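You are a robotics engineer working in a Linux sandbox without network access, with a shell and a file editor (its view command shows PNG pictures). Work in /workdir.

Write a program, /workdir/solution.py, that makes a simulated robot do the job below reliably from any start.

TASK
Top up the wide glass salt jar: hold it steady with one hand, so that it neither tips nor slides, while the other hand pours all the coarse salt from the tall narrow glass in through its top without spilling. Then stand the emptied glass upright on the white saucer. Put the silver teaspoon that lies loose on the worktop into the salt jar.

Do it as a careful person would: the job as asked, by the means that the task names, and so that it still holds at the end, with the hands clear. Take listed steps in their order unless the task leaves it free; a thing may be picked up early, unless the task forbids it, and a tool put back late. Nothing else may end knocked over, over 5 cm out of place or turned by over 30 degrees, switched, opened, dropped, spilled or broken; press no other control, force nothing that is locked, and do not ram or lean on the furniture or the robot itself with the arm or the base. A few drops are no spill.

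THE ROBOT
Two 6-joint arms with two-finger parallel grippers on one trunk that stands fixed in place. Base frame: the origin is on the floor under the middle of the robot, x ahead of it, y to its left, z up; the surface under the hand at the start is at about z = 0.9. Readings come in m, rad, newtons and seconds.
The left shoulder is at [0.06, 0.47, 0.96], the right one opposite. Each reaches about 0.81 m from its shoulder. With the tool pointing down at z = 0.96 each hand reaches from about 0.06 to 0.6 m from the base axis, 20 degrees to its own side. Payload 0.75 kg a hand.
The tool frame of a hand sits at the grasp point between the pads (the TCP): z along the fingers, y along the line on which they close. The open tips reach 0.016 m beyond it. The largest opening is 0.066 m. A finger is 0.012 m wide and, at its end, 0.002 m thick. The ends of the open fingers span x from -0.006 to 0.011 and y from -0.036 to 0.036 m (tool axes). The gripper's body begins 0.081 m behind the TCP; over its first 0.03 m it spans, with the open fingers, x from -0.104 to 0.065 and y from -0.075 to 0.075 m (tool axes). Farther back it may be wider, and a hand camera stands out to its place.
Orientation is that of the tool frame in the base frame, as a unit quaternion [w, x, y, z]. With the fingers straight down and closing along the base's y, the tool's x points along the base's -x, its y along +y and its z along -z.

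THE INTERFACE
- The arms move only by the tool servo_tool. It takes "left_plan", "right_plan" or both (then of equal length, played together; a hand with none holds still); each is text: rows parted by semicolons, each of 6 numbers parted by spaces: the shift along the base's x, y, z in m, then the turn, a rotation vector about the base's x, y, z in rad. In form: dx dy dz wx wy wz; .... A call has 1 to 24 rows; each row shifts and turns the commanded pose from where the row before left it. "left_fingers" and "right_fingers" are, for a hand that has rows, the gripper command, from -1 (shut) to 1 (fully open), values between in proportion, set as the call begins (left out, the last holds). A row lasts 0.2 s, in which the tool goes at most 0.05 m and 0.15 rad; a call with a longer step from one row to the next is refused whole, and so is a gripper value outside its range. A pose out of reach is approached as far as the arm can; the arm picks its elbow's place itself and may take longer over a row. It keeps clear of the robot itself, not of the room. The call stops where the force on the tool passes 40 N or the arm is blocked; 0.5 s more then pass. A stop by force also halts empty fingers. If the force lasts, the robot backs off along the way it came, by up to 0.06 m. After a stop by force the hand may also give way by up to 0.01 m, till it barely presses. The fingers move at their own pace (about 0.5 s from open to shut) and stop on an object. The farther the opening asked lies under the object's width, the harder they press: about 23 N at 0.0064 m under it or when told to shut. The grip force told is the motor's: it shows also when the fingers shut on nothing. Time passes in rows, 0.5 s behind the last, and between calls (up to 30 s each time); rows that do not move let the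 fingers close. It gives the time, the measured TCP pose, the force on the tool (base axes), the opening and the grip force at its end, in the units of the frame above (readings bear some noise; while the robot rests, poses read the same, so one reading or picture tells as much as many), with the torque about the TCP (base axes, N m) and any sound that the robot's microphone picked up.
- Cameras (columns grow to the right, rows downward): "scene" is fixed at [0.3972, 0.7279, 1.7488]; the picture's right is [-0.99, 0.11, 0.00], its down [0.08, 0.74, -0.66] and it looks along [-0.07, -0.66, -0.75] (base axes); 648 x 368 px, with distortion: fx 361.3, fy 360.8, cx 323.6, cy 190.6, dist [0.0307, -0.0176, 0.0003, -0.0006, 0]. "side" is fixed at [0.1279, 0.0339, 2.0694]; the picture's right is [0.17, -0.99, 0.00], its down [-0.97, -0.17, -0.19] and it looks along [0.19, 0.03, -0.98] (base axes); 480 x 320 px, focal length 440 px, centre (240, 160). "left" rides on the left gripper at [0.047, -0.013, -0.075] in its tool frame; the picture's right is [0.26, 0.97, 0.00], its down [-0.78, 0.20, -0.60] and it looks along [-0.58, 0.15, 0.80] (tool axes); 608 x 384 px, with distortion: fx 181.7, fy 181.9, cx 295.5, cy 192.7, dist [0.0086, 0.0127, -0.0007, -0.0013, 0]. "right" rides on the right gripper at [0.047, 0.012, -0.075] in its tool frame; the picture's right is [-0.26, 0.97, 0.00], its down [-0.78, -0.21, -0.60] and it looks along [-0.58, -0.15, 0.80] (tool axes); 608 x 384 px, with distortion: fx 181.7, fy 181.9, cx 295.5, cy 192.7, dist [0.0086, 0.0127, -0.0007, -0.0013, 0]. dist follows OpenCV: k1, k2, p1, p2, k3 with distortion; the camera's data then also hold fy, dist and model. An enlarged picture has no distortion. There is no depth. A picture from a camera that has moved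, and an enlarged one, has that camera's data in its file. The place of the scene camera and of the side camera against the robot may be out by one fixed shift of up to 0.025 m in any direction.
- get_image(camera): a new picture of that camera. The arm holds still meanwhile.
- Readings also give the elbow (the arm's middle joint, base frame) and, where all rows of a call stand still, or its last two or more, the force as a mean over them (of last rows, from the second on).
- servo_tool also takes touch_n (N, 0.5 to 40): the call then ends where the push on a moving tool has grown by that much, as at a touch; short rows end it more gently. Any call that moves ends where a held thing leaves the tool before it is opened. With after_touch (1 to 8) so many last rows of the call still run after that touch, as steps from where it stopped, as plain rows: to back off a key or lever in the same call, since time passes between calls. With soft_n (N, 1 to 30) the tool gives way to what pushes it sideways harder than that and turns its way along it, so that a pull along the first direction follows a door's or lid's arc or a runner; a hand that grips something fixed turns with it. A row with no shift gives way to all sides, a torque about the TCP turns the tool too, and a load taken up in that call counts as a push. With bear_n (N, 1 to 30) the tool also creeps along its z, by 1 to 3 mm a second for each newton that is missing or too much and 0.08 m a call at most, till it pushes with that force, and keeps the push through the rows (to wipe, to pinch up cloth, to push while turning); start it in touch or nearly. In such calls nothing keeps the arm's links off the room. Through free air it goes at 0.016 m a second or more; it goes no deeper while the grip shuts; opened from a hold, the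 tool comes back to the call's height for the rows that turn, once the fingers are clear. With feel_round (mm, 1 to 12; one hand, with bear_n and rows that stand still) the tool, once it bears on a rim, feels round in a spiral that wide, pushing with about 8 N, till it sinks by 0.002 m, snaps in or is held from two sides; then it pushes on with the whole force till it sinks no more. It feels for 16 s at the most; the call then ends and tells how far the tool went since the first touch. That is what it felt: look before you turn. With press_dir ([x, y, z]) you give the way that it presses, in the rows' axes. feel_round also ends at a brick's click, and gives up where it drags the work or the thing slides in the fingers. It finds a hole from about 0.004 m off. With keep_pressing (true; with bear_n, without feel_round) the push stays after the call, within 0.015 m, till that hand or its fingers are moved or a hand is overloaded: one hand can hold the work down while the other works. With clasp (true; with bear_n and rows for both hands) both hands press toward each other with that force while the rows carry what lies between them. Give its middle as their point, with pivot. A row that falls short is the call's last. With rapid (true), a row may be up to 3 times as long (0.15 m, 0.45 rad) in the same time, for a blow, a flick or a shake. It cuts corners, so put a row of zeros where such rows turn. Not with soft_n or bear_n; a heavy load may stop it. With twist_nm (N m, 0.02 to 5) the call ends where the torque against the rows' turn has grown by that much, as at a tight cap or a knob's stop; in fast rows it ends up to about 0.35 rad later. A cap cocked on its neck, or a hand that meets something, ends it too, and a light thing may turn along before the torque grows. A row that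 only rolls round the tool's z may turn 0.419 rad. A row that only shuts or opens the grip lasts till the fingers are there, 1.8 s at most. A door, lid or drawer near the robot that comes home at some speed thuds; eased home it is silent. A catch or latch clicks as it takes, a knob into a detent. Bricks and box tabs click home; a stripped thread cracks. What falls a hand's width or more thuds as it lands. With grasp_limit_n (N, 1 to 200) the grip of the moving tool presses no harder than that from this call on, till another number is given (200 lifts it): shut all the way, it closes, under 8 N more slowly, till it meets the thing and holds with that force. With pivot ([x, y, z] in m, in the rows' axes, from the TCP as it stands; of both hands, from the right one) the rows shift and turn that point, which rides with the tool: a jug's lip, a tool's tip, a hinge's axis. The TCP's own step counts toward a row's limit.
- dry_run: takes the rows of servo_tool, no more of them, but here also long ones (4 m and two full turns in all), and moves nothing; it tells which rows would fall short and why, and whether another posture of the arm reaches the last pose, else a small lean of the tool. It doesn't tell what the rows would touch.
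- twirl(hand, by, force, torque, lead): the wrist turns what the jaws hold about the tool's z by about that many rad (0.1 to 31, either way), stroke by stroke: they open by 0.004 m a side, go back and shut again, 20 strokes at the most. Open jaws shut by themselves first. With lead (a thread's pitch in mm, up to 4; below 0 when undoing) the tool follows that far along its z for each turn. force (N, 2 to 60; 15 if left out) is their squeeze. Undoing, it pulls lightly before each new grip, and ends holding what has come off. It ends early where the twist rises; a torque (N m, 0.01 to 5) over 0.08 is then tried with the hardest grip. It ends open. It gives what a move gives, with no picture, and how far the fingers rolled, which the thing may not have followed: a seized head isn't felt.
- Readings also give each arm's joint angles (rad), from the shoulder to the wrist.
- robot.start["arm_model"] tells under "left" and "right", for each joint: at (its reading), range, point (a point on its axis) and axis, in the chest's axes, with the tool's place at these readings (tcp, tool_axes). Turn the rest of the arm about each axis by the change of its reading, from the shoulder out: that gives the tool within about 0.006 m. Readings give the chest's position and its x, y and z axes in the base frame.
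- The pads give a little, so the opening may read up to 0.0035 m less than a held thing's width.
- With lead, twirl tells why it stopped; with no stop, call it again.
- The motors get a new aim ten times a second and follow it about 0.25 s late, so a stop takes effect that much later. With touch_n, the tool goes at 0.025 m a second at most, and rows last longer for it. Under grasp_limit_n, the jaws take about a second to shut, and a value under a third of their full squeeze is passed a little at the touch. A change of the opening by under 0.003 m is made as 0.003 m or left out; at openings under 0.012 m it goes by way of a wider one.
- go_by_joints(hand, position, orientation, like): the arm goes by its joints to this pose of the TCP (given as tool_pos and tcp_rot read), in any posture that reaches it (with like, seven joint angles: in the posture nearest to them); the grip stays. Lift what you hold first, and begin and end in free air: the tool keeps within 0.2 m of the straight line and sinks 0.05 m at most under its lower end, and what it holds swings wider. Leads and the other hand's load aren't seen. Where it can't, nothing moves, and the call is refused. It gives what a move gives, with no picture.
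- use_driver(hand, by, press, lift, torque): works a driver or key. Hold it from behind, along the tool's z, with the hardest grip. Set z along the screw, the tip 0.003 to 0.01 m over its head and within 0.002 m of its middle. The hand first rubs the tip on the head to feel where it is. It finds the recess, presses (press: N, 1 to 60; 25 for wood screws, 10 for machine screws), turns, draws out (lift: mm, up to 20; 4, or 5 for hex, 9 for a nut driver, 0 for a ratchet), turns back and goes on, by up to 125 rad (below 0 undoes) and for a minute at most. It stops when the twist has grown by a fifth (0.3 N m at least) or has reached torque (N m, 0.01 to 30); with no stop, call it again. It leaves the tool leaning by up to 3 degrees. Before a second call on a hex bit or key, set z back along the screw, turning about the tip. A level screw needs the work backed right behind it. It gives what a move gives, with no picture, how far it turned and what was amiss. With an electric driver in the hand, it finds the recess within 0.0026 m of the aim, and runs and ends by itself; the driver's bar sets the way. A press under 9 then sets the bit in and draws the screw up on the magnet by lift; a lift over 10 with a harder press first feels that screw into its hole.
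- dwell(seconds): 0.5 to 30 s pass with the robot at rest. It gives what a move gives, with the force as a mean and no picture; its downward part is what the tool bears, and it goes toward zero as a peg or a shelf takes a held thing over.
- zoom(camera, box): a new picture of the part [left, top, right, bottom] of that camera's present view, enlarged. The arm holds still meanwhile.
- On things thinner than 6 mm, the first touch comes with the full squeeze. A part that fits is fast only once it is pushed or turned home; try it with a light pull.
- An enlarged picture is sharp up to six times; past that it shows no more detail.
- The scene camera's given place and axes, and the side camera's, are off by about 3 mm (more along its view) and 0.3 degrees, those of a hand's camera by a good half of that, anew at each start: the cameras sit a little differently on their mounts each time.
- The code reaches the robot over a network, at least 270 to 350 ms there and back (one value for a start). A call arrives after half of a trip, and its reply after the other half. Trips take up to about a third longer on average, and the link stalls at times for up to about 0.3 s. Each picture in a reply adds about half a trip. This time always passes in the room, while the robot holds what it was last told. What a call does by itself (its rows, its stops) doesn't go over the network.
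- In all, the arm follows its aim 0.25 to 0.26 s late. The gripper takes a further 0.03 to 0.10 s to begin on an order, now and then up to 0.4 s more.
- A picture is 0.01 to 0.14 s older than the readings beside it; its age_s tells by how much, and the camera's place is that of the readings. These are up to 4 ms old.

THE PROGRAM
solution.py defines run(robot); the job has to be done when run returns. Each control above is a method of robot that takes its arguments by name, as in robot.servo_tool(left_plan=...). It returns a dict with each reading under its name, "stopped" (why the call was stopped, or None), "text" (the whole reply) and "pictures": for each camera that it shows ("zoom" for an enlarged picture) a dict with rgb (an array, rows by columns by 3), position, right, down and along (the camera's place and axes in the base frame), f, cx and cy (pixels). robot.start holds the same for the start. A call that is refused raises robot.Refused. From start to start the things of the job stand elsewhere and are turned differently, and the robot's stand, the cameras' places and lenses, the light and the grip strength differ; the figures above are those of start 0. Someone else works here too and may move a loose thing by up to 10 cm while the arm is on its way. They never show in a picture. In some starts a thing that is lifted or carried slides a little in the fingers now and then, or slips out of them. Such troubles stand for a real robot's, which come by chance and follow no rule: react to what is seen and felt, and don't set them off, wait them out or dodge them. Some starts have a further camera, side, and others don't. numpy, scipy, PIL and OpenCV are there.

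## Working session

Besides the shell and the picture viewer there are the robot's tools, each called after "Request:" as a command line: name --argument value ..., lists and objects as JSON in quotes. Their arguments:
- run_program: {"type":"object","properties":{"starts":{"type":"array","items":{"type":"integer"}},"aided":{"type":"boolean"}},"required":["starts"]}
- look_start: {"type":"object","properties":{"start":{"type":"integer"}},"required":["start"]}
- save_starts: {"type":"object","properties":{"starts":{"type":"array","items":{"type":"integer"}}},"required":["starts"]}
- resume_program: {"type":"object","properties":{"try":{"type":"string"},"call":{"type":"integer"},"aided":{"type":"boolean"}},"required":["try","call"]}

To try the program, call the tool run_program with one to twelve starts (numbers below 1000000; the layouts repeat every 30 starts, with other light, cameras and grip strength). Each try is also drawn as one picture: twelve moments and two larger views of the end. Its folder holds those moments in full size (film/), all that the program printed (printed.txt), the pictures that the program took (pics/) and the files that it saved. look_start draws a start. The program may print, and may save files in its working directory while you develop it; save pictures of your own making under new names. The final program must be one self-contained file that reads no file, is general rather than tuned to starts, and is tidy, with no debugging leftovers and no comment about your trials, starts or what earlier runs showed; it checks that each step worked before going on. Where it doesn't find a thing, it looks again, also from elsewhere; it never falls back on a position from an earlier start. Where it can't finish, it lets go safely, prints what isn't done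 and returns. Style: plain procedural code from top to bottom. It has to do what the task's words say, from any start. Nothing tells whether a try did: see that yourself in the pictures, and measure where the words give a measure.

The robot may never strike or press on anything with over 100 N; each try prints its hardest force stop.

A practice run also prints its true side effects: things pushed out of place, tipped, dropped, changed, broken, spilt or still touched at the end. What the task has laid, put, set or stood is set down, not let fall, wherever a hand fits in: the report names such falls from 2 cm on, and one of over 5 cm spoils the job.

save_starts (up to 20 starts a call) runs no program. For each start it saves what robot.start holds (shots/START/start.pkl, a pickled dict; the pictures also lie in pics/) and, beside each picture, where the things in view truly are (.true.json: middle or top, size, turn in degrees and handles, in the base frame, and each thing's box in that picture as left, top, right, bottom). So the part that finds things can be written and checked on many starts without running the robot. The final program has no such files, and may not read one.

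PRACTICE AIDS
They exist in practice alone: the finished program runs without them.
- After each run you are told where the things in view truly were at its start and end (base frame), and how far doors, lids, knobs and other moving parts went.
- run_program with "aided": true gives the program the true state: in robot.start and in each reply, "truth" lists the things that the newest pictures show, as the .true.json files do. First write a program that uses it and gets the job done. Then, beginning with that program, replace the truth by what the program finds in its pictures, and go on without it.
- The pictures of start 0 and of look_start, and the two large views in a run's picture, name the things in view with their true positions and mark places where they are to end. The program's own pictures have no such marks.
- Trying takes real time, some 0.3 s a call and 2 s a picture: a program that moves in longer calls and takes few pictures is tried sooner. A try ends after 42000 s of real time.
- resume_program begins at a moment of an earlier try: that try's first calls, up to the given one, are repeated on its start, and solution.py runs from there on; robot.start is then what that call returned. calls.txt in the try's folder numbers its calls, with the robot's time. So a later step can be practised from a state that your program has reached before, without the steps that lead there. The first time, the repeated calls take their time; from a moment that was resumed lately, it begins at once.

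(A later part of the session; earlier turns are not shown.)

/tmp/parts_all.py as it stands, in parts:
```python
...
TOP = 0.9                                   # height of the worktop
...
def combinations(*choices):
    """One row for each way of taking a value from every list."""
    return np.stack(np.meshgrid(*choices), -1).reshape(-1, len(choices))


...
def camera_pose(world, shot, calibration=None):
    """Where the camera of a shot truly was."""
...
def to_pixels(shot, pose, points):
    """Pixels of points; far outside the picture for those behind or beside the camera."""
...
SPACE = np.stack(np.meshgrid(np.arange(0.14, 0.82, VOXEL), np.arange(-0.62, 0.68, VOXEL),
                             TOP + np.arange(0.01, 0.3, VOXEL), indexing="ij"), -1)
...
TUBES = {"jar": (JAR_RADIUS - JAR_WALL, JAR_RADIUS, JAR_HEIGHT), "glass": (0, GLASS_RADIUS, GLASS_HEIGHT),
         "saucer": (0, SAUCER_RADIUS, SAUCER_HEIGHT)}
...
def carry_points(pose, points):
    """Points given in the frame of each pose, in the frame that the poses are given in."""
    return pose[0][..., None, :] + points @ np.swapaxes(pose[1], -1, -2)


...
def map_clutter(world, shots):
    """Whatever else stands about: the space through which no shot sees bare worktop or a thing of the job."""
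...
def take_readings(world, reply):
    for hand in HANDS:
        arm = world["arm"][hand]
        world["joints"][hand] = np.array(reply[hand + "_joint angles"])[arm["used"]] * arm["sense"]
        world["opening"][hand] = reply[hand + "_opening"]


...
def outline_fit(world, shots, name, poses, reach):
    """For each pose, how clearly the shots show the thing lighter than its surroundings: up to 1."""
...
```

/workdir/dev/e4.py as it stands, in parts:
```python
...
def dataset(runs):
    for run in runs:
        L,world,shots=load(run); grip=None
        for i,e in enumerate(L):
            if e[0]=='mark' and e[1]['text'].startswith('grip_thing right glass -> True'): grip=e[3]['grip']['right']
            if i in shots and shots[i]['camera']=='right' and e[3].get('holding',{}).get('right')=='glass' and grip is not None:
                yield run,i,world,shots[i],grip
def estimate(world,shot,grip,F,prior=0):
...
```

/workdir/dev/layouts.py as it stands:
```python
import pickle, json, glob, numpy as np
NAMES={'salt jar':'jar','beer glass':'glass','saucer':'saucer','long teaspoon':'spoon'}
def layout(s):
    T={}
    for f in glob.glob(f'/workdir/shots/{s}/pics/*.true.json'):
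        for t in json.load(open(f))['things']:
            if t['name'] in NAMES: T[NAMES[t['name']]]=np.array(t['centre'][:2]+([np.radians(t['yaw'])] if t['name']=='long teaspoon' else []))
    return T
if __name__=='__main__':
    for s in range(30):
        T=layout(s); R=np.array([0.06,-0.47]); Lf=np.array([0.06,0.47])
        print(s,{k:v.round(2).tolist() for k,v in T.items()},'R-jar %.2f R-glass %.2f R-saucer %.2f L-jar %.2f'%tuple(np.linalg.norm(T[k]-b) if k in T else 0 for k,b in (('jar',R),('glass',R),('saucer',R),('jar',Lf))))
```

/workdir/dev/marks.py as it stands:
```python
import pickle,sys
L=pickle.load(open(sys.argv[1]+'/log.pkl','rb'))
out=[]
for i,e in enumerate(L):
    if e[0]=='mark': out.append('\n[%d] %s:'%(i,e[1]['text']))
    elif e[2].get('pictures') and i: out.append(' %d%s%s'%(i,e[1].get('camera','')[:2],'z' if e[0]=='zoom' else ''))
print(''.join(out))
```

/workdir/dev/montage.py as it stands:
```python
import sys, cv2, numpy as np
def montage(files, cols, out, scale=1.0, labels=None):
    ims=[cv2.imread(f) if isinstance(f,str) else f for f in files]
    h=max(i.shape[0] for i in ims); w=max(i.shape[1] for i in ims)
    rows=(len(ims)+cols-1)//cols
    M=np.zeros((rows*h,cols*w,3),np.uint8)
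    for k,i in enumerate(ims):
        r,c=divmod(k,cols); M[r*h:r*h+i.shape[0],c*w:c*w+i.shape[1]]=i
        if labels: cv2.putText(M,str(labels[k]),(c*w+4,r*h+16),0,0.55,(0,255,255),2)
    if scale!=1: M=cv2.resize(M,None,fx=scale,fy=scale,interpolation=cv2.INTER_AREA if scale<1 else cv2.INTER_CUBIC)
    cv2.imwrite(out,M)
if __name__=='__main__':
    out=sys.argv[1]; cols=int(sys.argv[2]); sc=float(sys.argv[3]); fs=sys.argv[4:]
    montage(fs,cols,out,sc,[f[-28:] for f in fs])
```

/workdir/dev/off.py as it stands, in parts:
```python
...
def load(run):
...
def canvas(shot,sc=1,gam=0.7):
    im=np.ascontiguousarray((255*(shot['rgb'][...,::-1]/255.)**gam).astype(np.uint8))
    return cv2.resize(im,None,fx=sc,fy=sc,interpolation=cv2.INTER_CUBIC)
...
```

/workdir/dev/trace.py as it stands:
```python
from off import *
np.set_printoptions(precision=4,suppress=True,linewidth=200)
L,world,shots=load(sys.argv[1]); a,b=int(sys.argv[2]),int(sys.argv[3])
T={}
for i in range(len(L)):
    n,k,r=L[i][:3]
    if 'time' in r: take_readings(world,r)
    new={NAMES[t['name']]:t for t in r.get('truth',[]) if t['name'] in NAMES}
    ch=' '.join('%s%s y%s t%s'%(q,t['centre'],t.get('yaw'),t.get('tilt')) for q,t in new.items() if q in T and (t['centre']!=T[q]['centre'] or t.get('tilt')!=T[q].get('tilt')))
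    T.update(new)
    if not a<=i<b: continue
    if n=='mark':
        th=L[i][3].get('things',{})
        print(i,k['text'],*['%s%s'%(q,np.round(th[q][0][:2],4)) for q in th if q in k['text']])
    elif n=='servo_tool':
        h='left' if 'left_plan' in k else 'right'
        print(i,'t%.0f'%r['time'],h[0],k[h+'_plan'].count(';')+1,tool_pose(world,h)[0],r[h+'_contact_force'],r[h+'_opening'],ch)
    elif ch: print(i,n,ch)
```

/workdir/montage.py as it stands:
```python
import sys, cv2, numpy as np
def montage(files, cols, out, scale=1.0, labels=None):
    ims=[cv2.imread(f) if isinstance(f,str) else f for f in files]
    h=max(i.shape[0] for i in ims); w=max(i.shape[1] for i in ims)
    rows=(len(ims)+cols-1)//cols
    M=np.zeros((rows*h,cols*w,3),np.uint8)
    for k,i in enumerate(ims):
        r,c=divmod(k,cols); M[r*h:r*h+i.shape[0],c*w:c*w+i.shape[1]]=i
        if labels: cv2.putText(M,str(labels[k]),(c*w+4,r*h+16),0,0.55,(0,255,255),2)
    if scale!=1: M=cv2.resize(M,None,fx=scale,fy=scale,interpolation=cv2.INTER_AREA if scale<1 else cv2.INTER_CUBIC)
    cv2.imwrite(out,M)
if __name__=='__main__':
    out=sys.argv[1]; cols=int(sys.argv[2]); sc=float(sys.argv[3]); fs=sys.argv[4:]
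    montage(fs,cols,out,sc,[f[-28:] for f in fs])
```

View /workdir/v/m1.png

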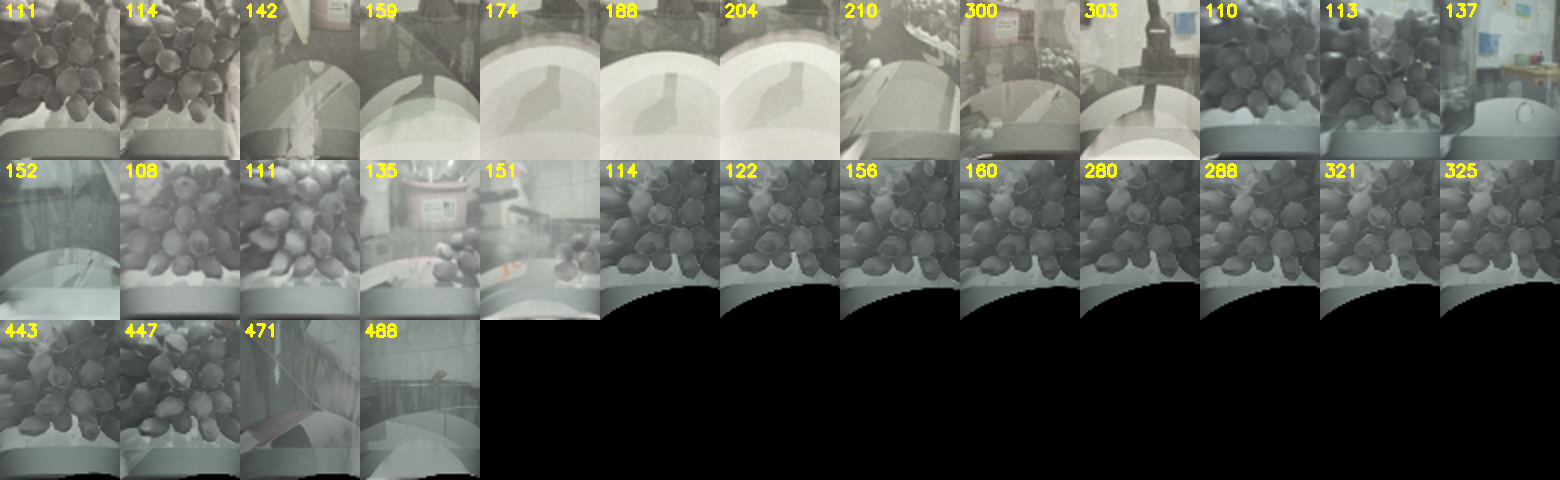

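```bash
cd /workdir/dev; python3 trace.py 008_start1 108 137 | cut -c1-150; cat > gw.py <<'E'
from off import *
ims=[];lab=[]
for spec in sys.argv[2:]:
    run,idx=spec.split(':'); L,world,shots=load(run)
    for i in map(int,idx.split(',')):
        ims.append(canvas(shots[i],1.5,1.0)[:,250:680]); lab.append(i)
montage(ims,int(sys.argv[1]),'/workdir/v/m1.png',1,lab)
E
python3 - <<'E'
from off import *
L,world,shots=load('008_start1')
print([i for i in shots if isinstance(i,int) and 108<i<140])
print(L[135][2]['truth'])
E
```

```text
108 get_image glass[0.501, -0.249, 0.976] y30.0 t1
109 best_of -> [  0   2  -2 -25  -6] 0.83
110 t179 r 21 [0.3302 0.0484 0.9796] [-0.2, -0.7, 3.3] 0.0508 glass[0.332, 0.053, 0.992] y99.0 t2
112 best_of -> [  0   0   0 -21  -1] 0.89
113 carry_glass -> True
114 plan_pour -> [30. -1. 12.  1.]
115 t185 r 13 [0.3733 0.0671 1.0452] [-6.9, -22.0, -3.9] 0.0508 glass[0.37, 0.079, 1.054] y103.0 t43
116 t188 r 13 [0.3871 0.0897 1.0751] [-6.0, -24.7, -5.7] 0.0508 glass[0.381, 0.104, 1.077] y75.0 t84
118 best_of -> [  2   0   0 -22   0] 0.65
119 plan_pour -> [30. -1. 12.  1.]
120 t194 r 16 [0.3841 0.099  1.0843] [-6.4, -25.8, -4.9] 0.0505 glass[0.376, 0.114, 1.082] y-7.0 t100
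121 t198 r 15 [0.3792 0.1134 1.0957] [-5.7, -26.7, -5.1] 0.0502 glass[0.368, 0.131, 1.087] y-34.0 t114
122 get_image glass[0.368, 0.131, 1.088] y-34.0 t114
123 best_of -> [  3  -1   5 -72  -5] 0.57
124 plan_pour -> [30. -1. 12.  1.]
125 t205 r 21 [0.3705 0.1276 1.1114] [-5.4, -21.5, -2.8] 0.0502 glass[0.361, 0.143, 1.098] y-39.0 t130
127 best_of -> [ 0  0  0 -8 -5] 0.67
128 plan_pour -> [30. -1. 12.  1.]
129 t208 r 4 [0.3736 0.1253 1.1021] [2.6, 7.4, -0.9] 0.0502 glass[0.364, 0.14, 1.089] y-41.0 t130
131 best_of -> [ 0  0  6 73 -8] 0.61
132 t214 r 16 [0.385 0.075 1.047] [6.4, 28.3, -1.9] 0.0502 glass[0.378, 0.097, 1.055] y97.0 t66
133 t218 r 16 [0.329  0.0496 0.9658] [4.9, 20.4, -7.0] 0.0502 glass[0.333, 0.056, 0.987] y98.0 t2
134 tip_glass -> True
136 best_of -> [ 1  2  2 20  4] 0.85
[111, 117, 122, 126, 130, 135]
[{'name': 'salt jar', 'centre': [0.337, 0.174, 0.959], 'size': [0.126, 0.126, 0.119], 'yaw': 20.0, 'tilt': 0, 'foot_top_z': [0.9, 1.019]}, {'name': 'beer glass', 'centre': [0.333, 0.056, 0.987], 'size': [0.062, 0.062, 0.125], 'yaw': 98.0, 'tilt': 2, 'foot_top_z': [0.922, 1.051]}, {'name': 'saucer', 'centre': [0.298, -0.284, 0.907], 'size': [0.124, 0.124, 0.014], 'yaw': 60.0, 'tilt': 0, 'foot_top_z': [0.9, 0.914]}, {'name': 'long teaspoon', 'centre': [0.385, 0.362, 0.904], 'size': [0.135, 0.028, 0.009], 'yaw': -63.0, 'tilt': 0, 'foot_top_z': [0.9, 0.909]}, {'name': 'dishwasher auto button', 'centre': [0.238, 0.037, 0.783], 'handles': [[0.236, 0.037, 0.783]], 'moves': 'slides', 'axis': [1.0, 0.0, 0.0], 'now': -0.0, 'shut_open': [0.0, 0.002]}, {'name': 'dishwasher eco button', 'centre': [0.238, 0.069, 0.783], 'handles': [[0.236, 0.069, 0.783]], 'moves': 'slides', 'axis': [1.0, 0.0, 0.0], 'now': -0.0, 'shut_open': [0.0, 0.002]}, {'name': 'dishwasher intensive button',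 'centre': [0.238, 0.005, 0.783], 'handles': [[0.236, 0.005, 0.783]], 'moves': 'slides', 'axis': [1.0, 0.0, 0.0], 'now': -0.0, 'shut_open': [0.0, 0.002]}, {'name': 'dishwasher power button', 'centre': [0.238, 0.113, 0.783], 'handles': [[0.236, 0.113, 0.783]], 'moves': 'slides', 'axis': [1.0, 0.0, 0.0], 'now': -0.0, 'shut_open': [0.0, 0.002]}, {'name': 'dishwasher quick button', 'centre': [0.238, -0.027, 0.783], 'handles': [[0.236, -0.027, 0.783]], 'moves': 'slides', 'axis': [1.0, 0.0, 0.0], 'now': -0.0, 'shut_open': [0.0, 0.002]}, {'name': 'dishwasher delay button', 'centre': [0.238, -0.224, 0.783], 'handles': [[0.236, -0.224, 0.783]], 'moves': 'slides', 'axis': [1.0, 0.0, 0.0], 'now': -0.0, 'shut_open': [0.0, 0.002]}, {'name': 'fork', 'centre': [0.731, 0.257, 0.982], 'size': [0.205, 0.024, 0.007], 'yaw': 117.0, 'tilt': 117, 'foot_top_z': [0.898, 1.066]}, {'name': 'nylon scraper', 'centre': [0.741, 0.11, 1.011], 'size': [0.215, 0.064, 0.01], 'yaw': 73.0, 'tilt': 83, 'foot_top_z': [0.899, 1.123]}, {'name': 'wooden fork', 'centre': [0.752, 0.126, 1.029], 'size': [0.28, 0.036, 0.009], 'yaw': 88.0, 'tilt': 69, 'foot_top_z': [0.9, 1.157]}, {'name': 'fork', 'centre': [0.746, 0.279, 0.973], 'size': [0.205, 0.024, 0.007], 'yaw': 96.0, 'tilt': 134, 'foot_top_z': [0.899, 1.048]}, {'name': 'tongs arm', 'centre': [0.726, 0.039, 0.996], 'handles': [[0.757, 0.032, 1.051]], 'moves': 'turns', 'axis': [0.26, 0.97, -0.02], 'pivot': [0.816, 0.018, 1.137], 'now': 0.2, 'shut_open': [0.0, 18.0]}, {'name': 'dishwasher half load button', 'centre': [0.238, -0.261, 0.783], 'handles': [[0.236, -0.261, 0.783]], 'moves': 'slides', 'axis': [1.0, 0.0, 0.0], 'now': -0.0, 'shut_open': [0.0, 0.002]}]
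```

```bash
cd /workdir/dev; python3 gw.py 4 008_start1:117,122,126,130,135 008_start5:124,128,132
```

```text
(no output)
```

View /workdir/v/m1.png

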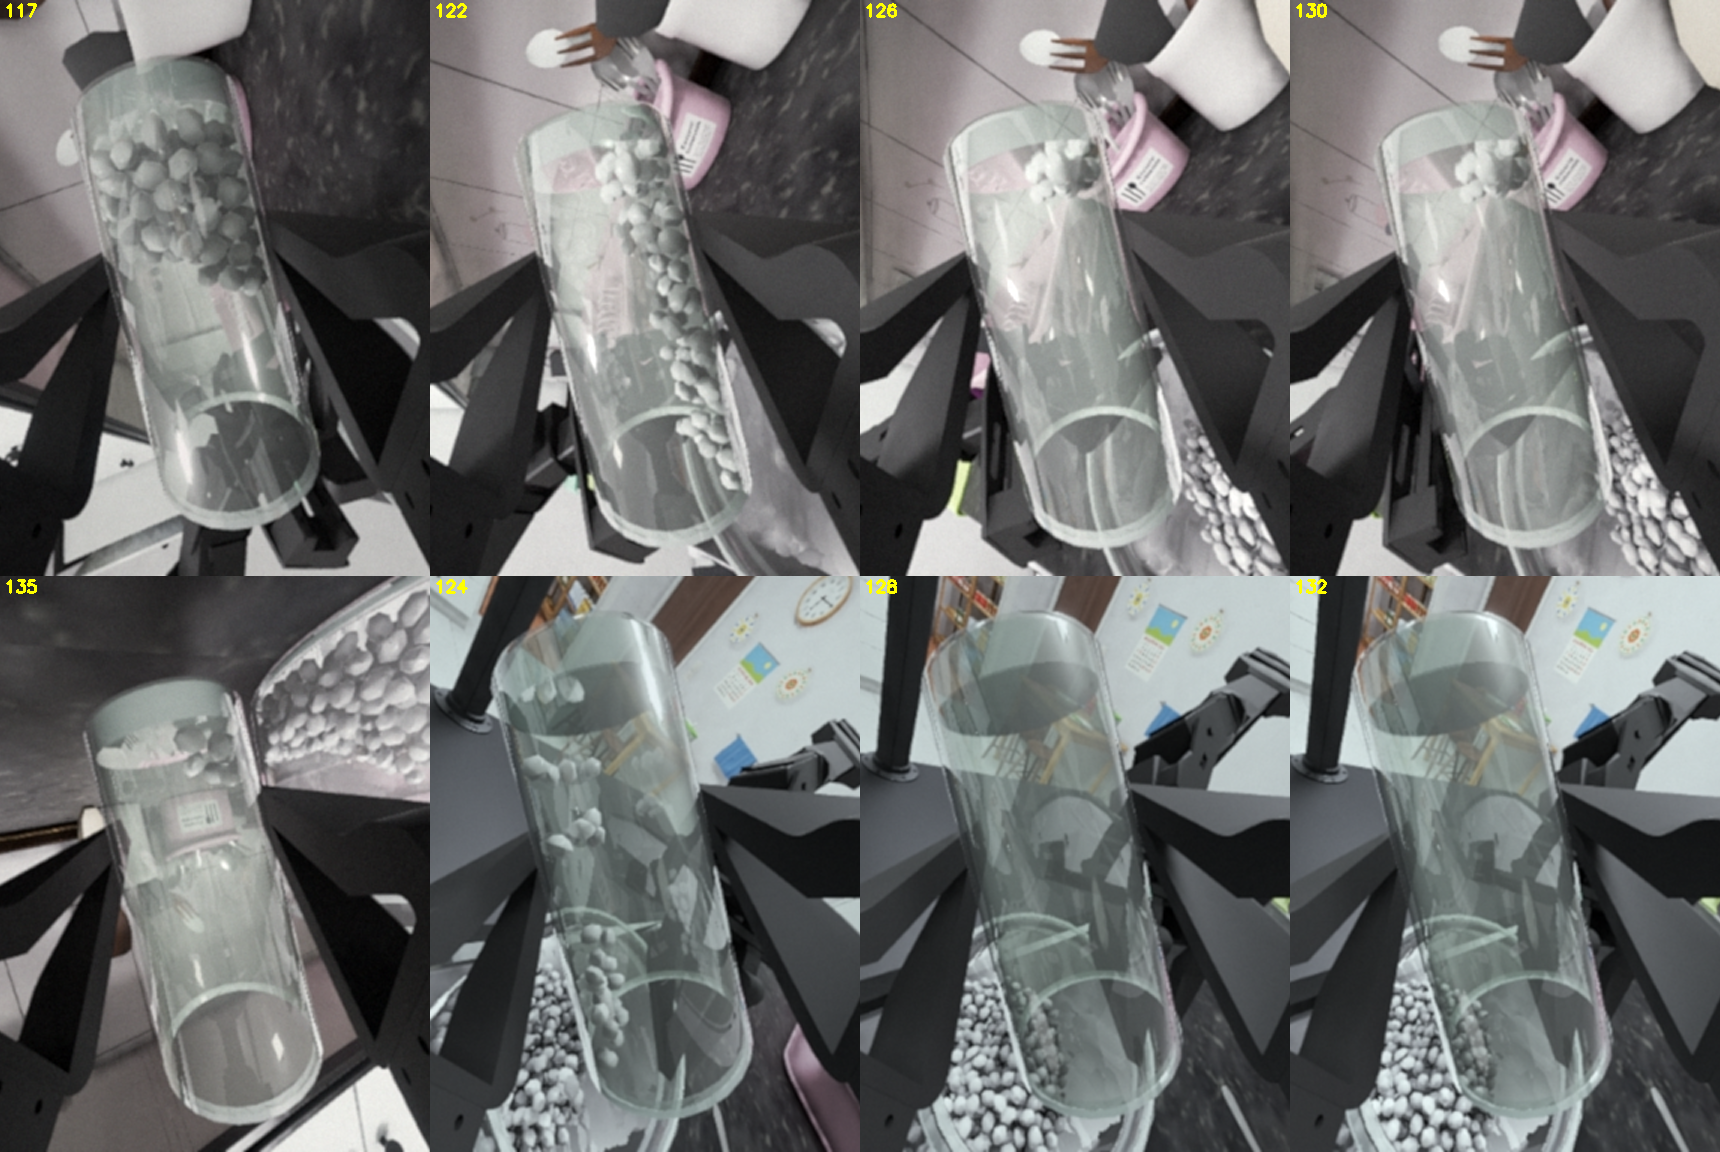

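```bash
cd /workdir/dev; cat > g2.py <<'E'
from e4 import *
ims=[];lab=[]
want={'008_start1':(111,126,130,135,151),'008_start5':(113,128,132,137,152),'008_start2':(447,462,466,471,488),'008_start19':(114,131,135,142,159,210,300,303)}
for run,i,world,shot,grip in dataset(want):
    if i not in want[run]: continue
    s,score,pose,z=estimate(world,shot,grip,glass_fit2,3)
    g=combinations(np.linspace(-0.02,0.02,80),np.linspace(0.032,0.008,48)).reshape(48,80,2)
    P=np.dstack([-0.008+0*g[...,0],g[...,0],g[...,1]])
    px=to_pixels(shot,camera_pose(world,shot),carry_points(pose,P.reshape(-1,3))).reshape(48,80,2)
    pickle.dump((shot['light'],shot['green'],px,canvas(shot,1,0.9)),open('/tmp/h_%s_%d.pkl'%(run[4:],i),'wb'))
E
python3 g2.py 2>&1 | grep -v -i warn; cat > g3.py <<'E'
import pickle,glob,cv2,numpy as np,sys
sys.path.insert(0,'/workdir')
from montage import montage
ims=[];lab=[]
for f in sorted(glob.glob('/tmp/h_*.pkl')):
    l,g,px,im=pickle.load(open(f,'rb'))
    p=cv2.remap(cv2.GaussianBlur(l,(0,0),1.0),px,None,cv2.INTER_LINEAR)
    gy,gx=np.gradient(p); B=lambda a:cv2.GaussianBlur(a,(0,0),6)
    n=np.hypot(gx,gy); k=np.tanh(n/0.015)/(n+1e-6); gx*=k; gy*=k
    a,b,c=B(gx*gx),B(gy*gy),B(gx*gy); e=(a+b)/2-np.hypot((a-b)/2,c)
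    gg=cv2.remap(cv2.GaussianBlur(g,(0,0),2),px,None,cv2.INTER_LINEAR)
    tiles=[cv2.remap(im,px,None,cv2.INTER_LINEAR),cv2.applyColorMap(np.clip(e*600,0,255).astype(np.uint8),cv2.COLORMAP_JET),cv2.applyColorMap(np.clip((gg-np.median(g))*3000,0,255).astype(np.uint8),cv2.COLORMAP_JET)]
    ims.append(cv2.resize(np.vstack(tiles),None,fx=2,fy=2)); lab.append(f[12:-4]+' %.2f'%e.max())
montage(ims,12,'/workdir/v/m1.png',1,lab)
E
python3 g3.py
```

```text
(no output)
```

View /workdir/v/m1.png

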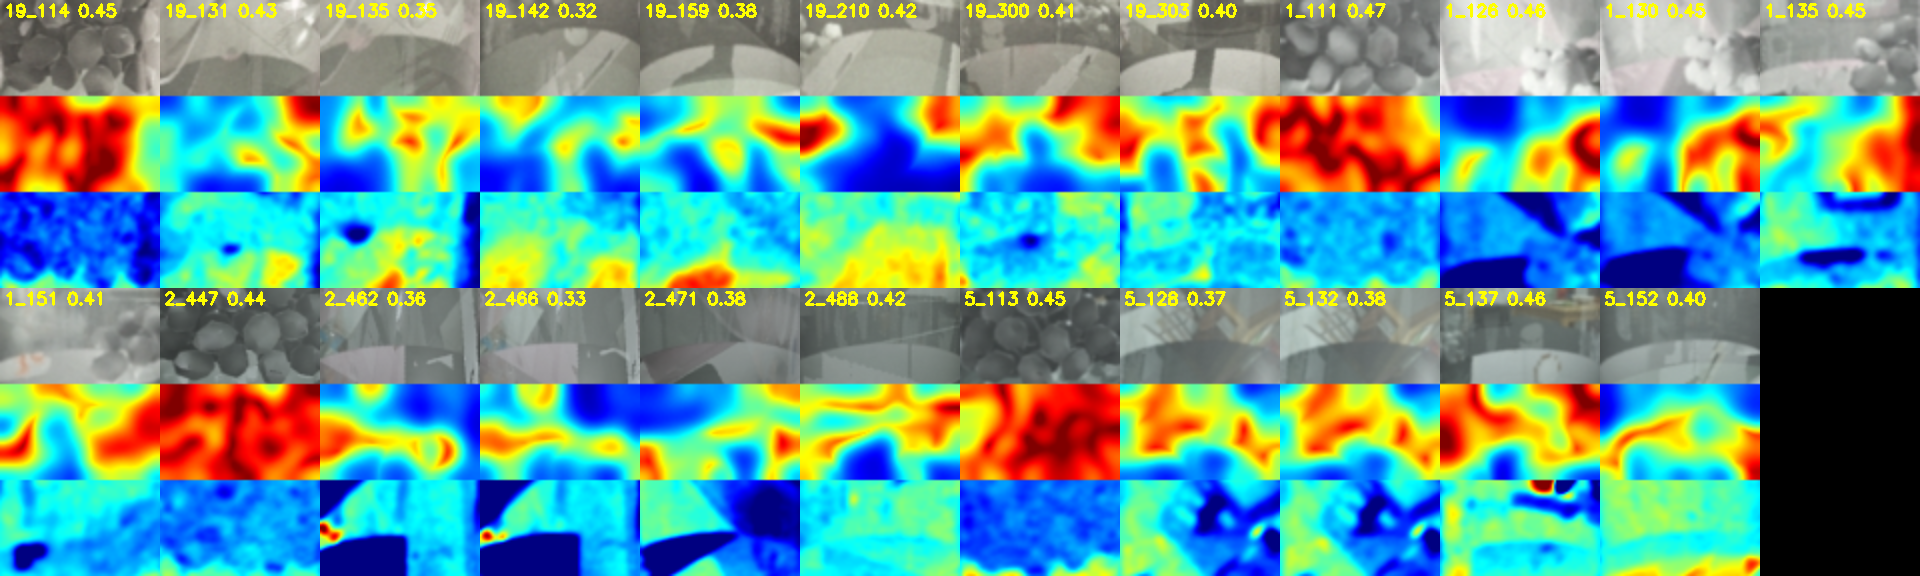

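```bash
cd /workdir/dev; python3 - <<'E'
import json,glob,collections,numpy as np
cnt=collections.Counter()
rows=[]
for s in range(30):
    T={}
    for f in glob.glob(f'/workdir/shots/{s}/pics/*.true.json'):
        for t in json.load(open(f))['things']: T.setdefault(t['name'],t)
    cnt.update(T.keys())
    g=lambda n: np.round(T[n]['centre'][:2],2).tolist() if n in T else None
    rows.append((s,g('dishwasher power button'),g('dishwasher half load button'),g('wooden fork'),g('nylon scraper')))
for r in rows: print(*r)
print(cnt)
E
cat p1.py | head -30
```

```text
0 None None None None
1 None [0.24, -0.26] None None
2 None None None None
3 None None None None
4 None None None None
5 None None None None
6 None None None None
7 None None None None
8 None None None None
9 None None None None
10 None None None None
11 None None None None
12 None None None None
13 None None None None
14 None None None None
15 None None None None
16 None [0.24, -0.26] None None
17 None None None None
18 None [0.24, -0.26] None None
19 None None None None
20 None None None None
21 None None None None
22 None None None None
23 None None None None
24 None None None None
25 None [0.24, -0.26] None None
26 None None None None
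27 None None None None
28 None None None None
29 None [0.24, -0.26] None None
Counter({'salt jar': 30, 'beer glass': 30, 'saucer': 30, 'long teaspoon': 30, 'washer programme dial': 30, 'saucepan': 22, 'slotted turner': 20, 'washer start button': 12, 'washer spin speed button': 11, 'washer extra rinse button': 11, 'washer temperature button': 11, 'dishwasher start button': 11, 'dishwasher half load button': 5, 'oven function knob': 3, 'oven temperature knob': 3, 'dishwasher delay button': 1})
from off import *
from layouts import layout
st=pickle.load(open('/workdir/shots/0/start.pkl','rb'))
def mkworld(T):
    w={'arm':{h:read_arm(st,h) for h in HANDS},'joints':{},'opening':{},'calibration':np.zeros(39),'load':{h:NO_LOAD for h in HANDS}}
    take_readings(w,st)
    w['things']={k:np.r_[v[:2],TOP] for k,v in T.items()}
    cl=((SPACE[...,0]>0.69)|((SPACE[...,0]>0.5)&((SPACE[...,1]<-0.33)|(SPACE[...,1]>0.44)))|((SPACE[...,0]>0.3)&(SPACE[...,1]<-0.48)))
    w['clutter']=clutter_distances(cl&(SPACE[...,2]<TOP+0.1))
    return w
if __name__=='__main__':
  np.set_printoptions(precision=2,suppress=True,linewidth=200)
  for s in range(30):
    w=mkworld(layout(s)); out=[]
    for flip in (1,-1):
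        w['arm']['right']['flip']=flip; t=time.time()
        p=plan_job(w)
        if p is None: out.append('None'); continue
        hz=p['hold'][1][:,2]
        out.append('%5.2f pitch %2.0f head %4.0f way %s hold pitch %2.0f'%(p['cost'],np.arcsin(-p['grip'][1][2,2])/DEG,p['heading']/DEG,(p['way']/[DEG,1,DEG]).round(),np.arcsin(-hz[2])/DEG))
    print(s,' | '.join(out),'%.1fs'%(time.time()-t))
```

```bash
cd /workdir/dev; python3 - <<'E'
import json,glob,collections,numpy as np
out=[]
for s in range(30):
    T={}
    for f in glob.glob(f'/workdir/shots/{s}/pics/*.true.json'):
        for t in json.load(open(f))['things']: T.setdefault(t['name'],t)
    g=lambda n: np.round(T[n]['centre'][:2],3).tolist() if n in T else None
    out.append('%d %s %s'%(s,g('washer programme dial'),g('saucepan')))
print(' | '.join(out))
E
cat > cl.py <<'E'
from off import *
ims=[];lab=[]
for run in sys.argv[1:]:
    L,world,shots=load(run)
    k=[i for i,e in enumerate(L) if e[0]=='mark' and e[1]['text'].startswith('survey')][0]
    world['things']=L[k][3]['things']; world['calibration']=L[k][3]['calibration']
    S=[s for i,s in shots.items() if isinstance(i,int) and i<k]
    map_clutter(world,S)
    np.save('/workdir/dev/clutter_%s.npy'%run.split('start')[1],world['clutter']==0)
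    h=(world['clutter']==0)*(SPACE[...,2]-TOP); im=cv2.applyColorMap((h.max(-1)*1700).astype(np.uint8),cv2.COLORMAP_JET)
    im=cv2.resize(im,None,fx=5,fy=5,interpolation=cv2.INTER_NEAREST)
    for n,(p,_) in world['things'].items(): cv2.circle(im,(int((p[1]+0.62)*500),int((p[0]-0.14)*500)),int(500*TUBES.get(n,(0,0.01))[1]),(255,255,255),1)
    ims.append(im[::-1,::-1].copy()); lab.append(run)
montage(ims,2,'/workdir/v/m1.png',1,lab)
E
python3 cl.py 008_start1 008_start2 008_start5 008_start19
```

```text
0 [0.242, 0.691] [0.501, -0.752] | 1 [0.192, 0.641] [0.451, -0.802] | 2 [0.242, 0.641] None | 3 [0.192, 0.691] [0.451, -0.752] | 4 [0.192, 0.641] [0.451, -0.802] | 5 [0.192, 0.641] [0.451, -0.802] | 6 [0.192, 0.641] [0.451, -0.802] | 7 [0.242, 0.59] None | 8 [0.192, 0.641] [0.451, -0.802] | 9 [0.192, 0.641] [0.451, -0.802] | 10 [0.242, 0.59] None | 11 [0.192, 0.691] [0.451, -0.752] | 12 [0.192, 0.691] [0.451, -0.752] | 13 [0.242, 0.641] None | 14 [0.242, 0.691] [0.501, -0.752] | 15 [0.192, 0.641] [0.451, -0.802] | 16 [0.192, 0.641] [0.451, -0.802] | 17 [0.242, 0.59] None | 18 [0.192, 0.641] [0.451, -0.802] | 19 [0.242, 0.59] None | 20 [0.192, 0.691] [0.451, -0.752] | 21 [0.192, 0.641] [0.451, -0.802] | 22 [0.242, 0.641] None | 23 [0.192, 0.641] [0.451, -0.802] | 24 [0.242, 0.59] None | 25 [0.192, 0.641] [0.451, -0.802] | 26 [0.192, 0.641] [0.451, -0.802] | 27 [0.192, 0.691] [0.451, -0.752] | 28 [0.192, 0.691] [0.451, -0.752] | 29 [0.192, 0.641] [0.451, -0.802]
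```

View /workdir/v/m1.png

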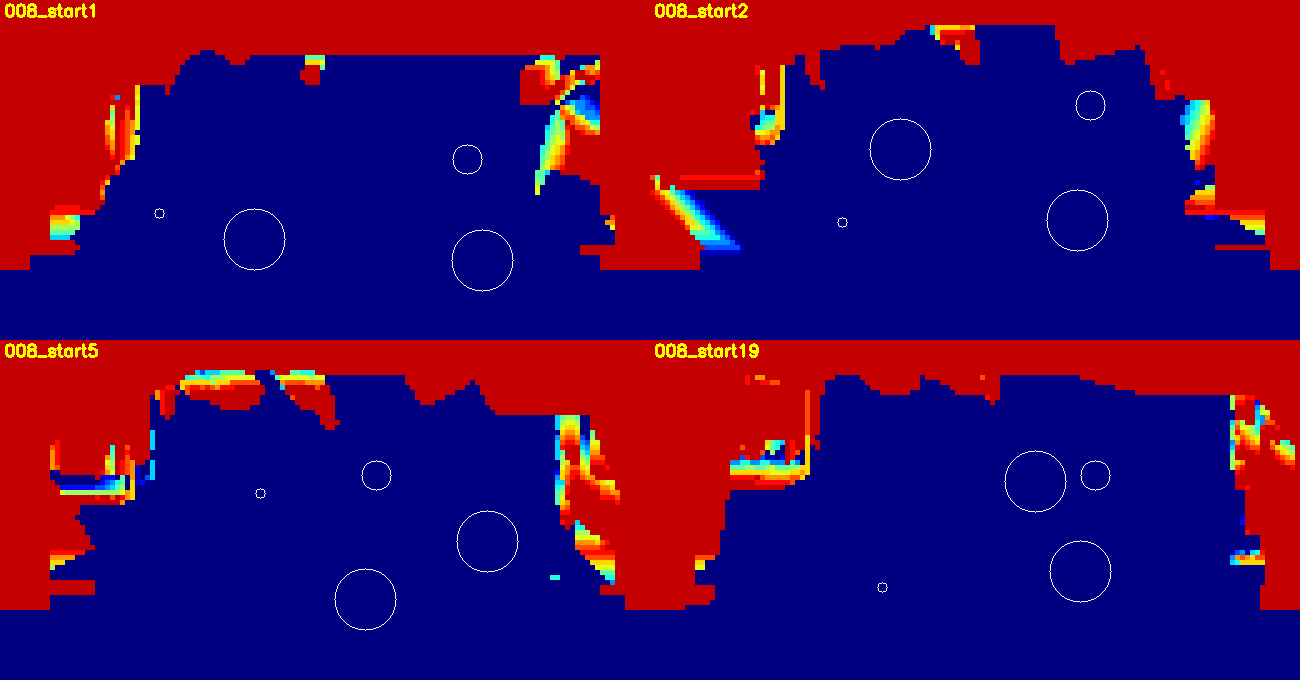

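```bash
cd /workdir/dev; python3 - <<'E'
from off import *
for run in ['008_start1','008_start2','008_start5','008_start19','007_start1','007_start3']:
    L,world,shots=load(run); D=[]
    for i,e in enumerate(L):
        if 'time' in e[2]: take_readings(world,e[2])
        if e[0]=='servo_tool':
            h='left' if 'left_plan' in e[1] else 'right'
            th=world['joints'][h][2]-world['arm'][h]['bend']
            D.append((th,np.linalg.norm(e[2][h+'_contact_force'])))
            if e[2]['stopped']: print('  stop',i,'theta %.2f'%th,e[2]['stopped'][:150])
    D=np.array(D)
    print(run,' '.join('%.1f:%s'%(a,'%.0f'%D[(D[:,0]>=a)&(D[:,0]<a+0.1),1].max() if ((D[:,0]>=a)&(D[:,0]<a+0.1)).any() else '-') for a in np.arange(0.2,1.3,0.1)))
L,world,shots=load('008_start2')
for i in range(445,470):
    e=L[i]
    if e[0]=='servo_tool': take_readings(world,e[2]); print(i,world['joints']['right'],e[2]['right_contact_force'])
print(L[469][2]['text'][-420:])
E
```

```text
008_start1 0.2:- 0.3:- 0.4:- 0.5:- 0.6:- 0.7:28 0.8:28 0.9:29 1.0:6 1.1:23 1.2:20
  stop 469 theta 0.55 stopped in row 5 (right hand): the force on the tool passed its limit at 40 N (the readings are from after the stop); the commanded pose is now the me
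008_start2 0.2:- 0.3:19 0.4:38 0.5:36 0.6:36 0.7:28 0.8:32 0.9:23 1.0:22 1.1:20 1.2:17
  stop 208 theta 0.88 stopped in row 10 (left hand): the held thing left the tool; the commanded pose is now the measured one
008_start5 0.2:- 0.3:- 0.4:- 0.5:- 0.6:- 0.7:25 0.8:6 0.9:22 1.0:25 1.1:19 1.2:21
  stop 170 theta 1.62 stopped in row 4 (right hand): the force on the tool passed its limit at 40 N (the readings are from after the stop); the commanded pose is now the me
  stop 200 theta 1.62 stopped in row 3 (right hand): the force on the tool passed its limit at 40 N (the readings are from after the stop); the commanded pose is now the me
008_start19 0.2:- 0.3:- 0.4:33 0.5:- 0.6:- 0.7:25 0.8:- 0.9:24 1.0:15 1.1:25 1.2:20
007_start1 0.2:- 0.3:- 0.4:- 0.5:- 0.6:18 0.7:27 0.8:26 0.9:24 1.0:22 1.1:25 1.2:15
007_start3 0.2:- 0.3:- 0.4:- 0.5:- 0.6:- 0.7:29 0.8:22 0.9:24 1.0:24 1.1:24 1.2:18
445 [ 1.21  0.75  0.94 -1.33  1.2   1.58] [9.0, 25.2, -4.2]
446 [ 1.12  0.79  1.05 -1.46  0.23  1.47] [-6.0, -8.7, 4.0]
451 [1.07 0.88 0.76 0.18 0.24 0.41] [-21.7, -28.3, -5.7]
452 [0.99 1.02 0.53 1.4  0.29 0.1 ] [0.8, 3.0, 0.4]
456 [ 0.97  1.02  0.55  1.69  0.32 -0.  ] [-2.1, -3.7, 2.5]
457 [ 0.95  1.02  0.55  2.05  0.34 -0.07] [-8.8, -16.4, 5.2]
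461 [ 0.94  1.04  0.53  2.28  0.36 -0.03] [4.2, 7.7, 0.3]
465 [ 0.94  1.04  0.55  2.29  0.34 -0.06] [0.3, 1.4, 1.0]
468 [1.03 0.97 0.62 0.45 0.3  0.38] [24.7, 27.8, -6.1]
469 [1.06 0.91 0.75 0.16 0.25 0.47] [-18.5, -25.3, -4.7]
162, 0.253, 0.468]
right_elbow: [0.1929, -0.231, 1.0959]
right joints allow a turn about the tool's z of: [2.618, -3.491]
chest position: [-0.0001, 0.0, 0.96]
chest axes: [[1.0, 0.0, 0.0], [0.0, 1.0, 0.0], [0.0, 0.0, 1.0]]
stops so far: 1, the hardest at 40 N
stopped in row 5 (right hand): the force on the tool passed its limit at 40 N (the readings are from after the stop); the commanded pose is now the measured one
```

```bash
cd /workdir/dev; python3 trace.py 008_start1 184 216 | cut -c1-150; python3 trace.py 008_start2 520 548 | cut -c1-150; cd ..; python3 dev/marks.py runs/008_start2 | grep -e "search" | cut -c1-90 | head -30
```

```text
184 stand_glass -> True glass[ 0.3    -0.2851]
185 plan_spoon -> True spoon[0.392 0.36 ]
186 t282 l 1 [0.4209 0.1972 1.1149] [-5.5, 4.2, -2.9] 0.0298 
187 set_fingers left -> 0.0298
188 t286 l 14 [0.3714 0.3999 0.9689] [13.3, -2.1, 2.1] 0.0298 spoon[0.384, 0.312, 0.904] y-66.0 t0
189 travel left -> True
193 best_of -> [ 391  310 5128] 0.71
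194 search spoon -> [0.3906 0.3098 5.128 ] 0.71 spoon[0.392 0.36 ]
195 best_of -> [  391   313 -1151] 0.53
196 close_look spoon -> True spoon[0.391  0.3125]
197 come_to left spoon -> False spoon[0.391  0.3125]
198 take_spoon -> False spoon[0.391  0.3125]
199 put_spoon -> False spoon[0.391  0.3125]
200 t290 l 4 [0.3725 0.3981 0.9716] [-13.1, -0.5, -6.7] 0.0298 
205 recover -> None
206 plan_spoon -> True spoon[0.391  0.3125]
207 t301 l 1 [0.3743 0.3985 0.9734] [-5.5, -0.7, -0.3] 0.0298 
208 set_fingers left -> 0.0298
209 t303 l 5 [0.3747 0.3517 0.9714] [-11.7, 4.3, -2.9] 0.0298 
210 travel left -> True
214 best_of -> [  391   311 -1155] 0.74
215 close_look spoon -> True spoon[0.3909 0.3107]
520 stand_glass -> True glass[ 0.3792 -0.1773]
521 plan_spoon -> True spoon[0.268 0.389]
522 t699 l 1 [0.4134 0.2002 1.132 ] [14.4, -7.8, 9.9] 0.0302 
523 set_fingers left -> 0.0302
524 t702 l 12 [0.2628 0.3436 0.973 ] [8.7, -7.2, 1.7] 0.0302 
525 travel left -> True
529 best_of -> [ 375  294 1974] 0.74
530 search spoon -> [0.3746 0.2944 1.9744] 0.74 spoon[0.268 0.389]
531 best_of -> [ 376  297 2045] 0.47
532 close_look spoon -> True spoon[0.3762 0.2971]
533 come_to left spoon -> False spoon[0.3762 0.2971]
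534 take_spoon -> False spoon[0.3762 0.2971]
535 put_spoon -> False spoon[0.3762 0.2971]
536 t706 l 4 [0.2703 0.3389 0.9675] [-8.2, 5.5, -1.8] 0.0302 
541 recover -> None
542 plan_spoon -> True spoon[0.3762 0.2971]
543 t714 l 1 [0.2713 0.3383 0.9685] [-4.3, 3.4, 0.3] 0.0302 
544 set_fingers left -> 0.0302
545 t719 l 20 [0.3244 0.2971 1.003 ] [-9.6, 8.0, -3.5] 0.0302 
546 t724 l 20 [0.3962 0.26   0.9644] [-8.8, 6.2, -0.4] 0.0302 
547 travel left -> True
[50] search saucer -> [ 0.3784 -0.175   0.    ] 0.91:
[52] search jar -> [0.5204 0.1786 0.    ] 0.84:
[54] search glass -> [ 0.608 -0.202  0.   ] 0.84:
[56] search spoon -> [0.3746 0.2944 1.9744] 0.69:
[215] search saucer -> [ 0.378 -0.175  0.   ] 0.92:
[217] search jar -> [0.5266 0.1774 0.    ] 0.85:
[219] search glass -> [ 0.608 -0.201  0.   ] 0.83:
[221] search spoon -> [0.375  0.294  1.9744] 0.69:
[379] search saucer -> [ 0.378 -0.175  0.   ] 0.92:
[381] search jar -> [0.533 0.173 0.   ] 0.85:
[383] search glass -> [ 0.6084 -0.2024  0.    ] 0.85:
[385] search spoon -> [0.375  0.2944 1.9744] 0.69:
[485] search spoon -> [0.268  0.389  1.5861] 0.33: 488ri
[495] search spoon -> [0.2774 0.4788 4.5222] 0.42:
[514] search spoon -> [0.2776 0.48   4.5262] 0.42:
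[530] search spoon -> [0.3746 0.2944 1.9744] 0.74:
[592] search spoon -> [0.5517 0.22   4.3622] 0.25:
```

```bash
cd /workdir/dev; cat > lr.py <<'E'
from off import *
# still-fit of each thing in every look_round of the logs: all cameras / without side
for run in sys.argv[1:]:
    L,world,shots=load(run); groups=[]; cur=[]
    for i,e in enumerate(L):
        if i in shots: cur.append(i)
        elif cur:
            if sum(shots[j]['zoomed'] for j in cur)==2: groups.append(cur)
            cur=[]
    for g in groups:
        S=[shots[j] for j in g if not (shots[j]['camera']=='right' and j==g[0] and len(g)>4)]
        world['things']=dict(L[min(g[-1]+3,len(L)-1)][3]['things']); out=[]
        for n in ('jar','glass','saucer','spoon'):
            if n not in world['things']: out.append(' '*16); continue
            p,R=world['things'][n]
            out.append('%s %.2f %.2f'%(n[:3],*[outline_fit(world,s,n,(p[None],R[None]),0.004)[0] for s in (S,[s for s in S if s['camera']!='side'])])+('*  ' if p[2]>TOP+0.001 else '   '))
        print(run[4:],g[0],''.join(s['camera'][0] for s in S if not s['zoomed']).ljust(2),*out)
E
python3 lr.py 008_start1 008_start5 008_start19 | cut -c1-100 | awk 'NR<=42'
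```

```text
start1 64 r  jar 0.79 0.65    gla 0.71 0.55    sau 0.79 0.70    spo 0.82 0.70   
start1 89 l  jar 0.74 0.73                     sau 0.86 0.85    spo 0.55 0.00   
start1 145 l  jar 0.74 0.77                     sau 0.83 0.62    spo 0.00 0.00   
start1 154 l  jar 0.73 0.77                     sau 0.75 0.69    spo 0.00 0.00   
start1 174 r  jar 0.69 0.73    gla 0.31 0.40*   sau 0.84 0.75    spo 0.00 0.00   
start1 190 l  jar 0.75 0.73    gla 0.27 0.36*   sau 0.85 0.75    spo 0.79 0.72   
start1 201 lr jar 0.74 0.71    gla 0.26 0.36*   sau 0.87 0.81    spo 0.79 0.74   
start1 211 l  jar 0.76 0.73    gla 0.26 0.36*   sau 0.85 0.75    spo 0.78 0.77   
start1 237 lr jar 0.68 0.66    gla 0.25 0.36*   sau 0.87 0.81                    
start1 249    jar 0.72 0.62    gla 0.25 0.36*   sau 0.85 0.75                    
start5 63 r  jar 0.73 0.66    gla 0.77 0.65    sau 0.79 0.62    spo 0.67 0.52   
start5 88 l  jar 0.80 0.77                     sau 0.84 0.81    spo 0.81 0.74   
start5 147 l  jar 0.77 0.72                     sau 0.76 0.72    spo 0.87 0.83   
start5 155 l  jar 0.78 0.74                     sau 0.76 0.65    spo 0.86 0.83   
start5 172 r  jar 0.74 0.67    gla 0.23 0.39*   sau 0.85 0.72    spo 0.59 0.44   
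start5 185 l  jar 0.76 0.67    gla 0.15 0.28*   sau 0.86 0.75    spo 0.84 0.82   
start5 215 lr jar 0.77 0.72    gla 0.13 0.26*   sau 0.86 0.75    spo 0.84 0.78   
start5 228 l  jar 0.73 0.61    gla 0.13 0.24*   sau 0.88 0.81    spo 0.84 0.79   
start5 253 lr jar 0.74 0.67    gla 0.13 0.24*   sau 0.88 0.80    spo 0.16 0.12   
start5 304 l  jar 0.75 0.68    gla 0.13 0.23*   sau 0.85 0.77    spo 0.71 0.64   
start5 331 lr jar 0.74 0.69    gla 0.14 0.25*   sau 0.86 0.79    spo 0.14 0.07   
start5 343 l  jar 0.74 0.68    gla 0.15 0.25*   sau 0.89 0.83    spo 0.12 0.08   
start5 370 lr jar 0.75 0.69    gla 0.15 0.26*   sau 0.85 0.79    spo 0.34 0.23   
start5 421 l  jar 0.76 0.70    gla 0.13 0.25*   sau 0.78 0.64    spo 0.84 0.79   
start5 445 lr jar 0.77 0.73    gla 0.14 0.27*   sau 0.83 0.70    spo 0.76 0.71   
start5 455 l  jar 0.77 0.72    gla 0.15 0.28*   sau 0.81 0.67    spo 0.84 0.80   
start19 63 r  jar 0.78 0.68    gla 0.81 0.72    sau 0.84 0.77    spo 0.61 0.50   
start19 88 l  jar 0.78 0.74                     sau 0.83 0.75    spo 0.74 0.74   
start19 153 l  jar 0.36 0.28                     sau 0.85 0.80    spo 0.79 0.75   
start19 162 l  jar 0.38 0.28                     sau 0.77 0.68    spo 0.79 0.75   
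start19 173 lr jar 0.37 0.28                     sau 0.76 0.69    spo 0.70 0.62   
start19 182 l  jar 0.36 0.25                     sau 0.76 0.67    spo 0.79 0.74   
start19 191 l  jar 0.36 0.24                     sau 0.76 0.67    spo 0.79 0.74   
start19 203 lr jar 0.36 0.25                     sau 0.76 0.70    spo 0.69 0.60   
start19 276 r  jar 0.79 0.69    gla 0.58 0.53    sau 0.84 0.77    spo 0.61 0.50   
start19 295 l  jar 0.83 0.77                     sau 0.86 0.81    spo 0.78 0.74   
start19 306 l  jar 0.82 0.74                     sau 0.74 0.69    spo 0.78 0.74   
start19 320 r  jar 0.80 0.71    gla 0.16 0.21*   sau 0.84 0.78    spo 0.60 0.49   
start19 326 lr jar 0.81 0.75    gla 0.18 0.23*   sau 0.85 0.82    spo 0.63 0.54   
start19 339 r  jar 0.81 0.74    gla 0.16 0.21*   sau 0.84 0.78    spo 0.78 0.71   
start19 350 lr jar 0.82 0.77    gla 0.20 0.24*   sau 0.86 0.82    spo 0.76 0.70   
start19 400 lr jar 0.78 0.70                     sau 0.80 0.76    spo 0.75 0.72   
```

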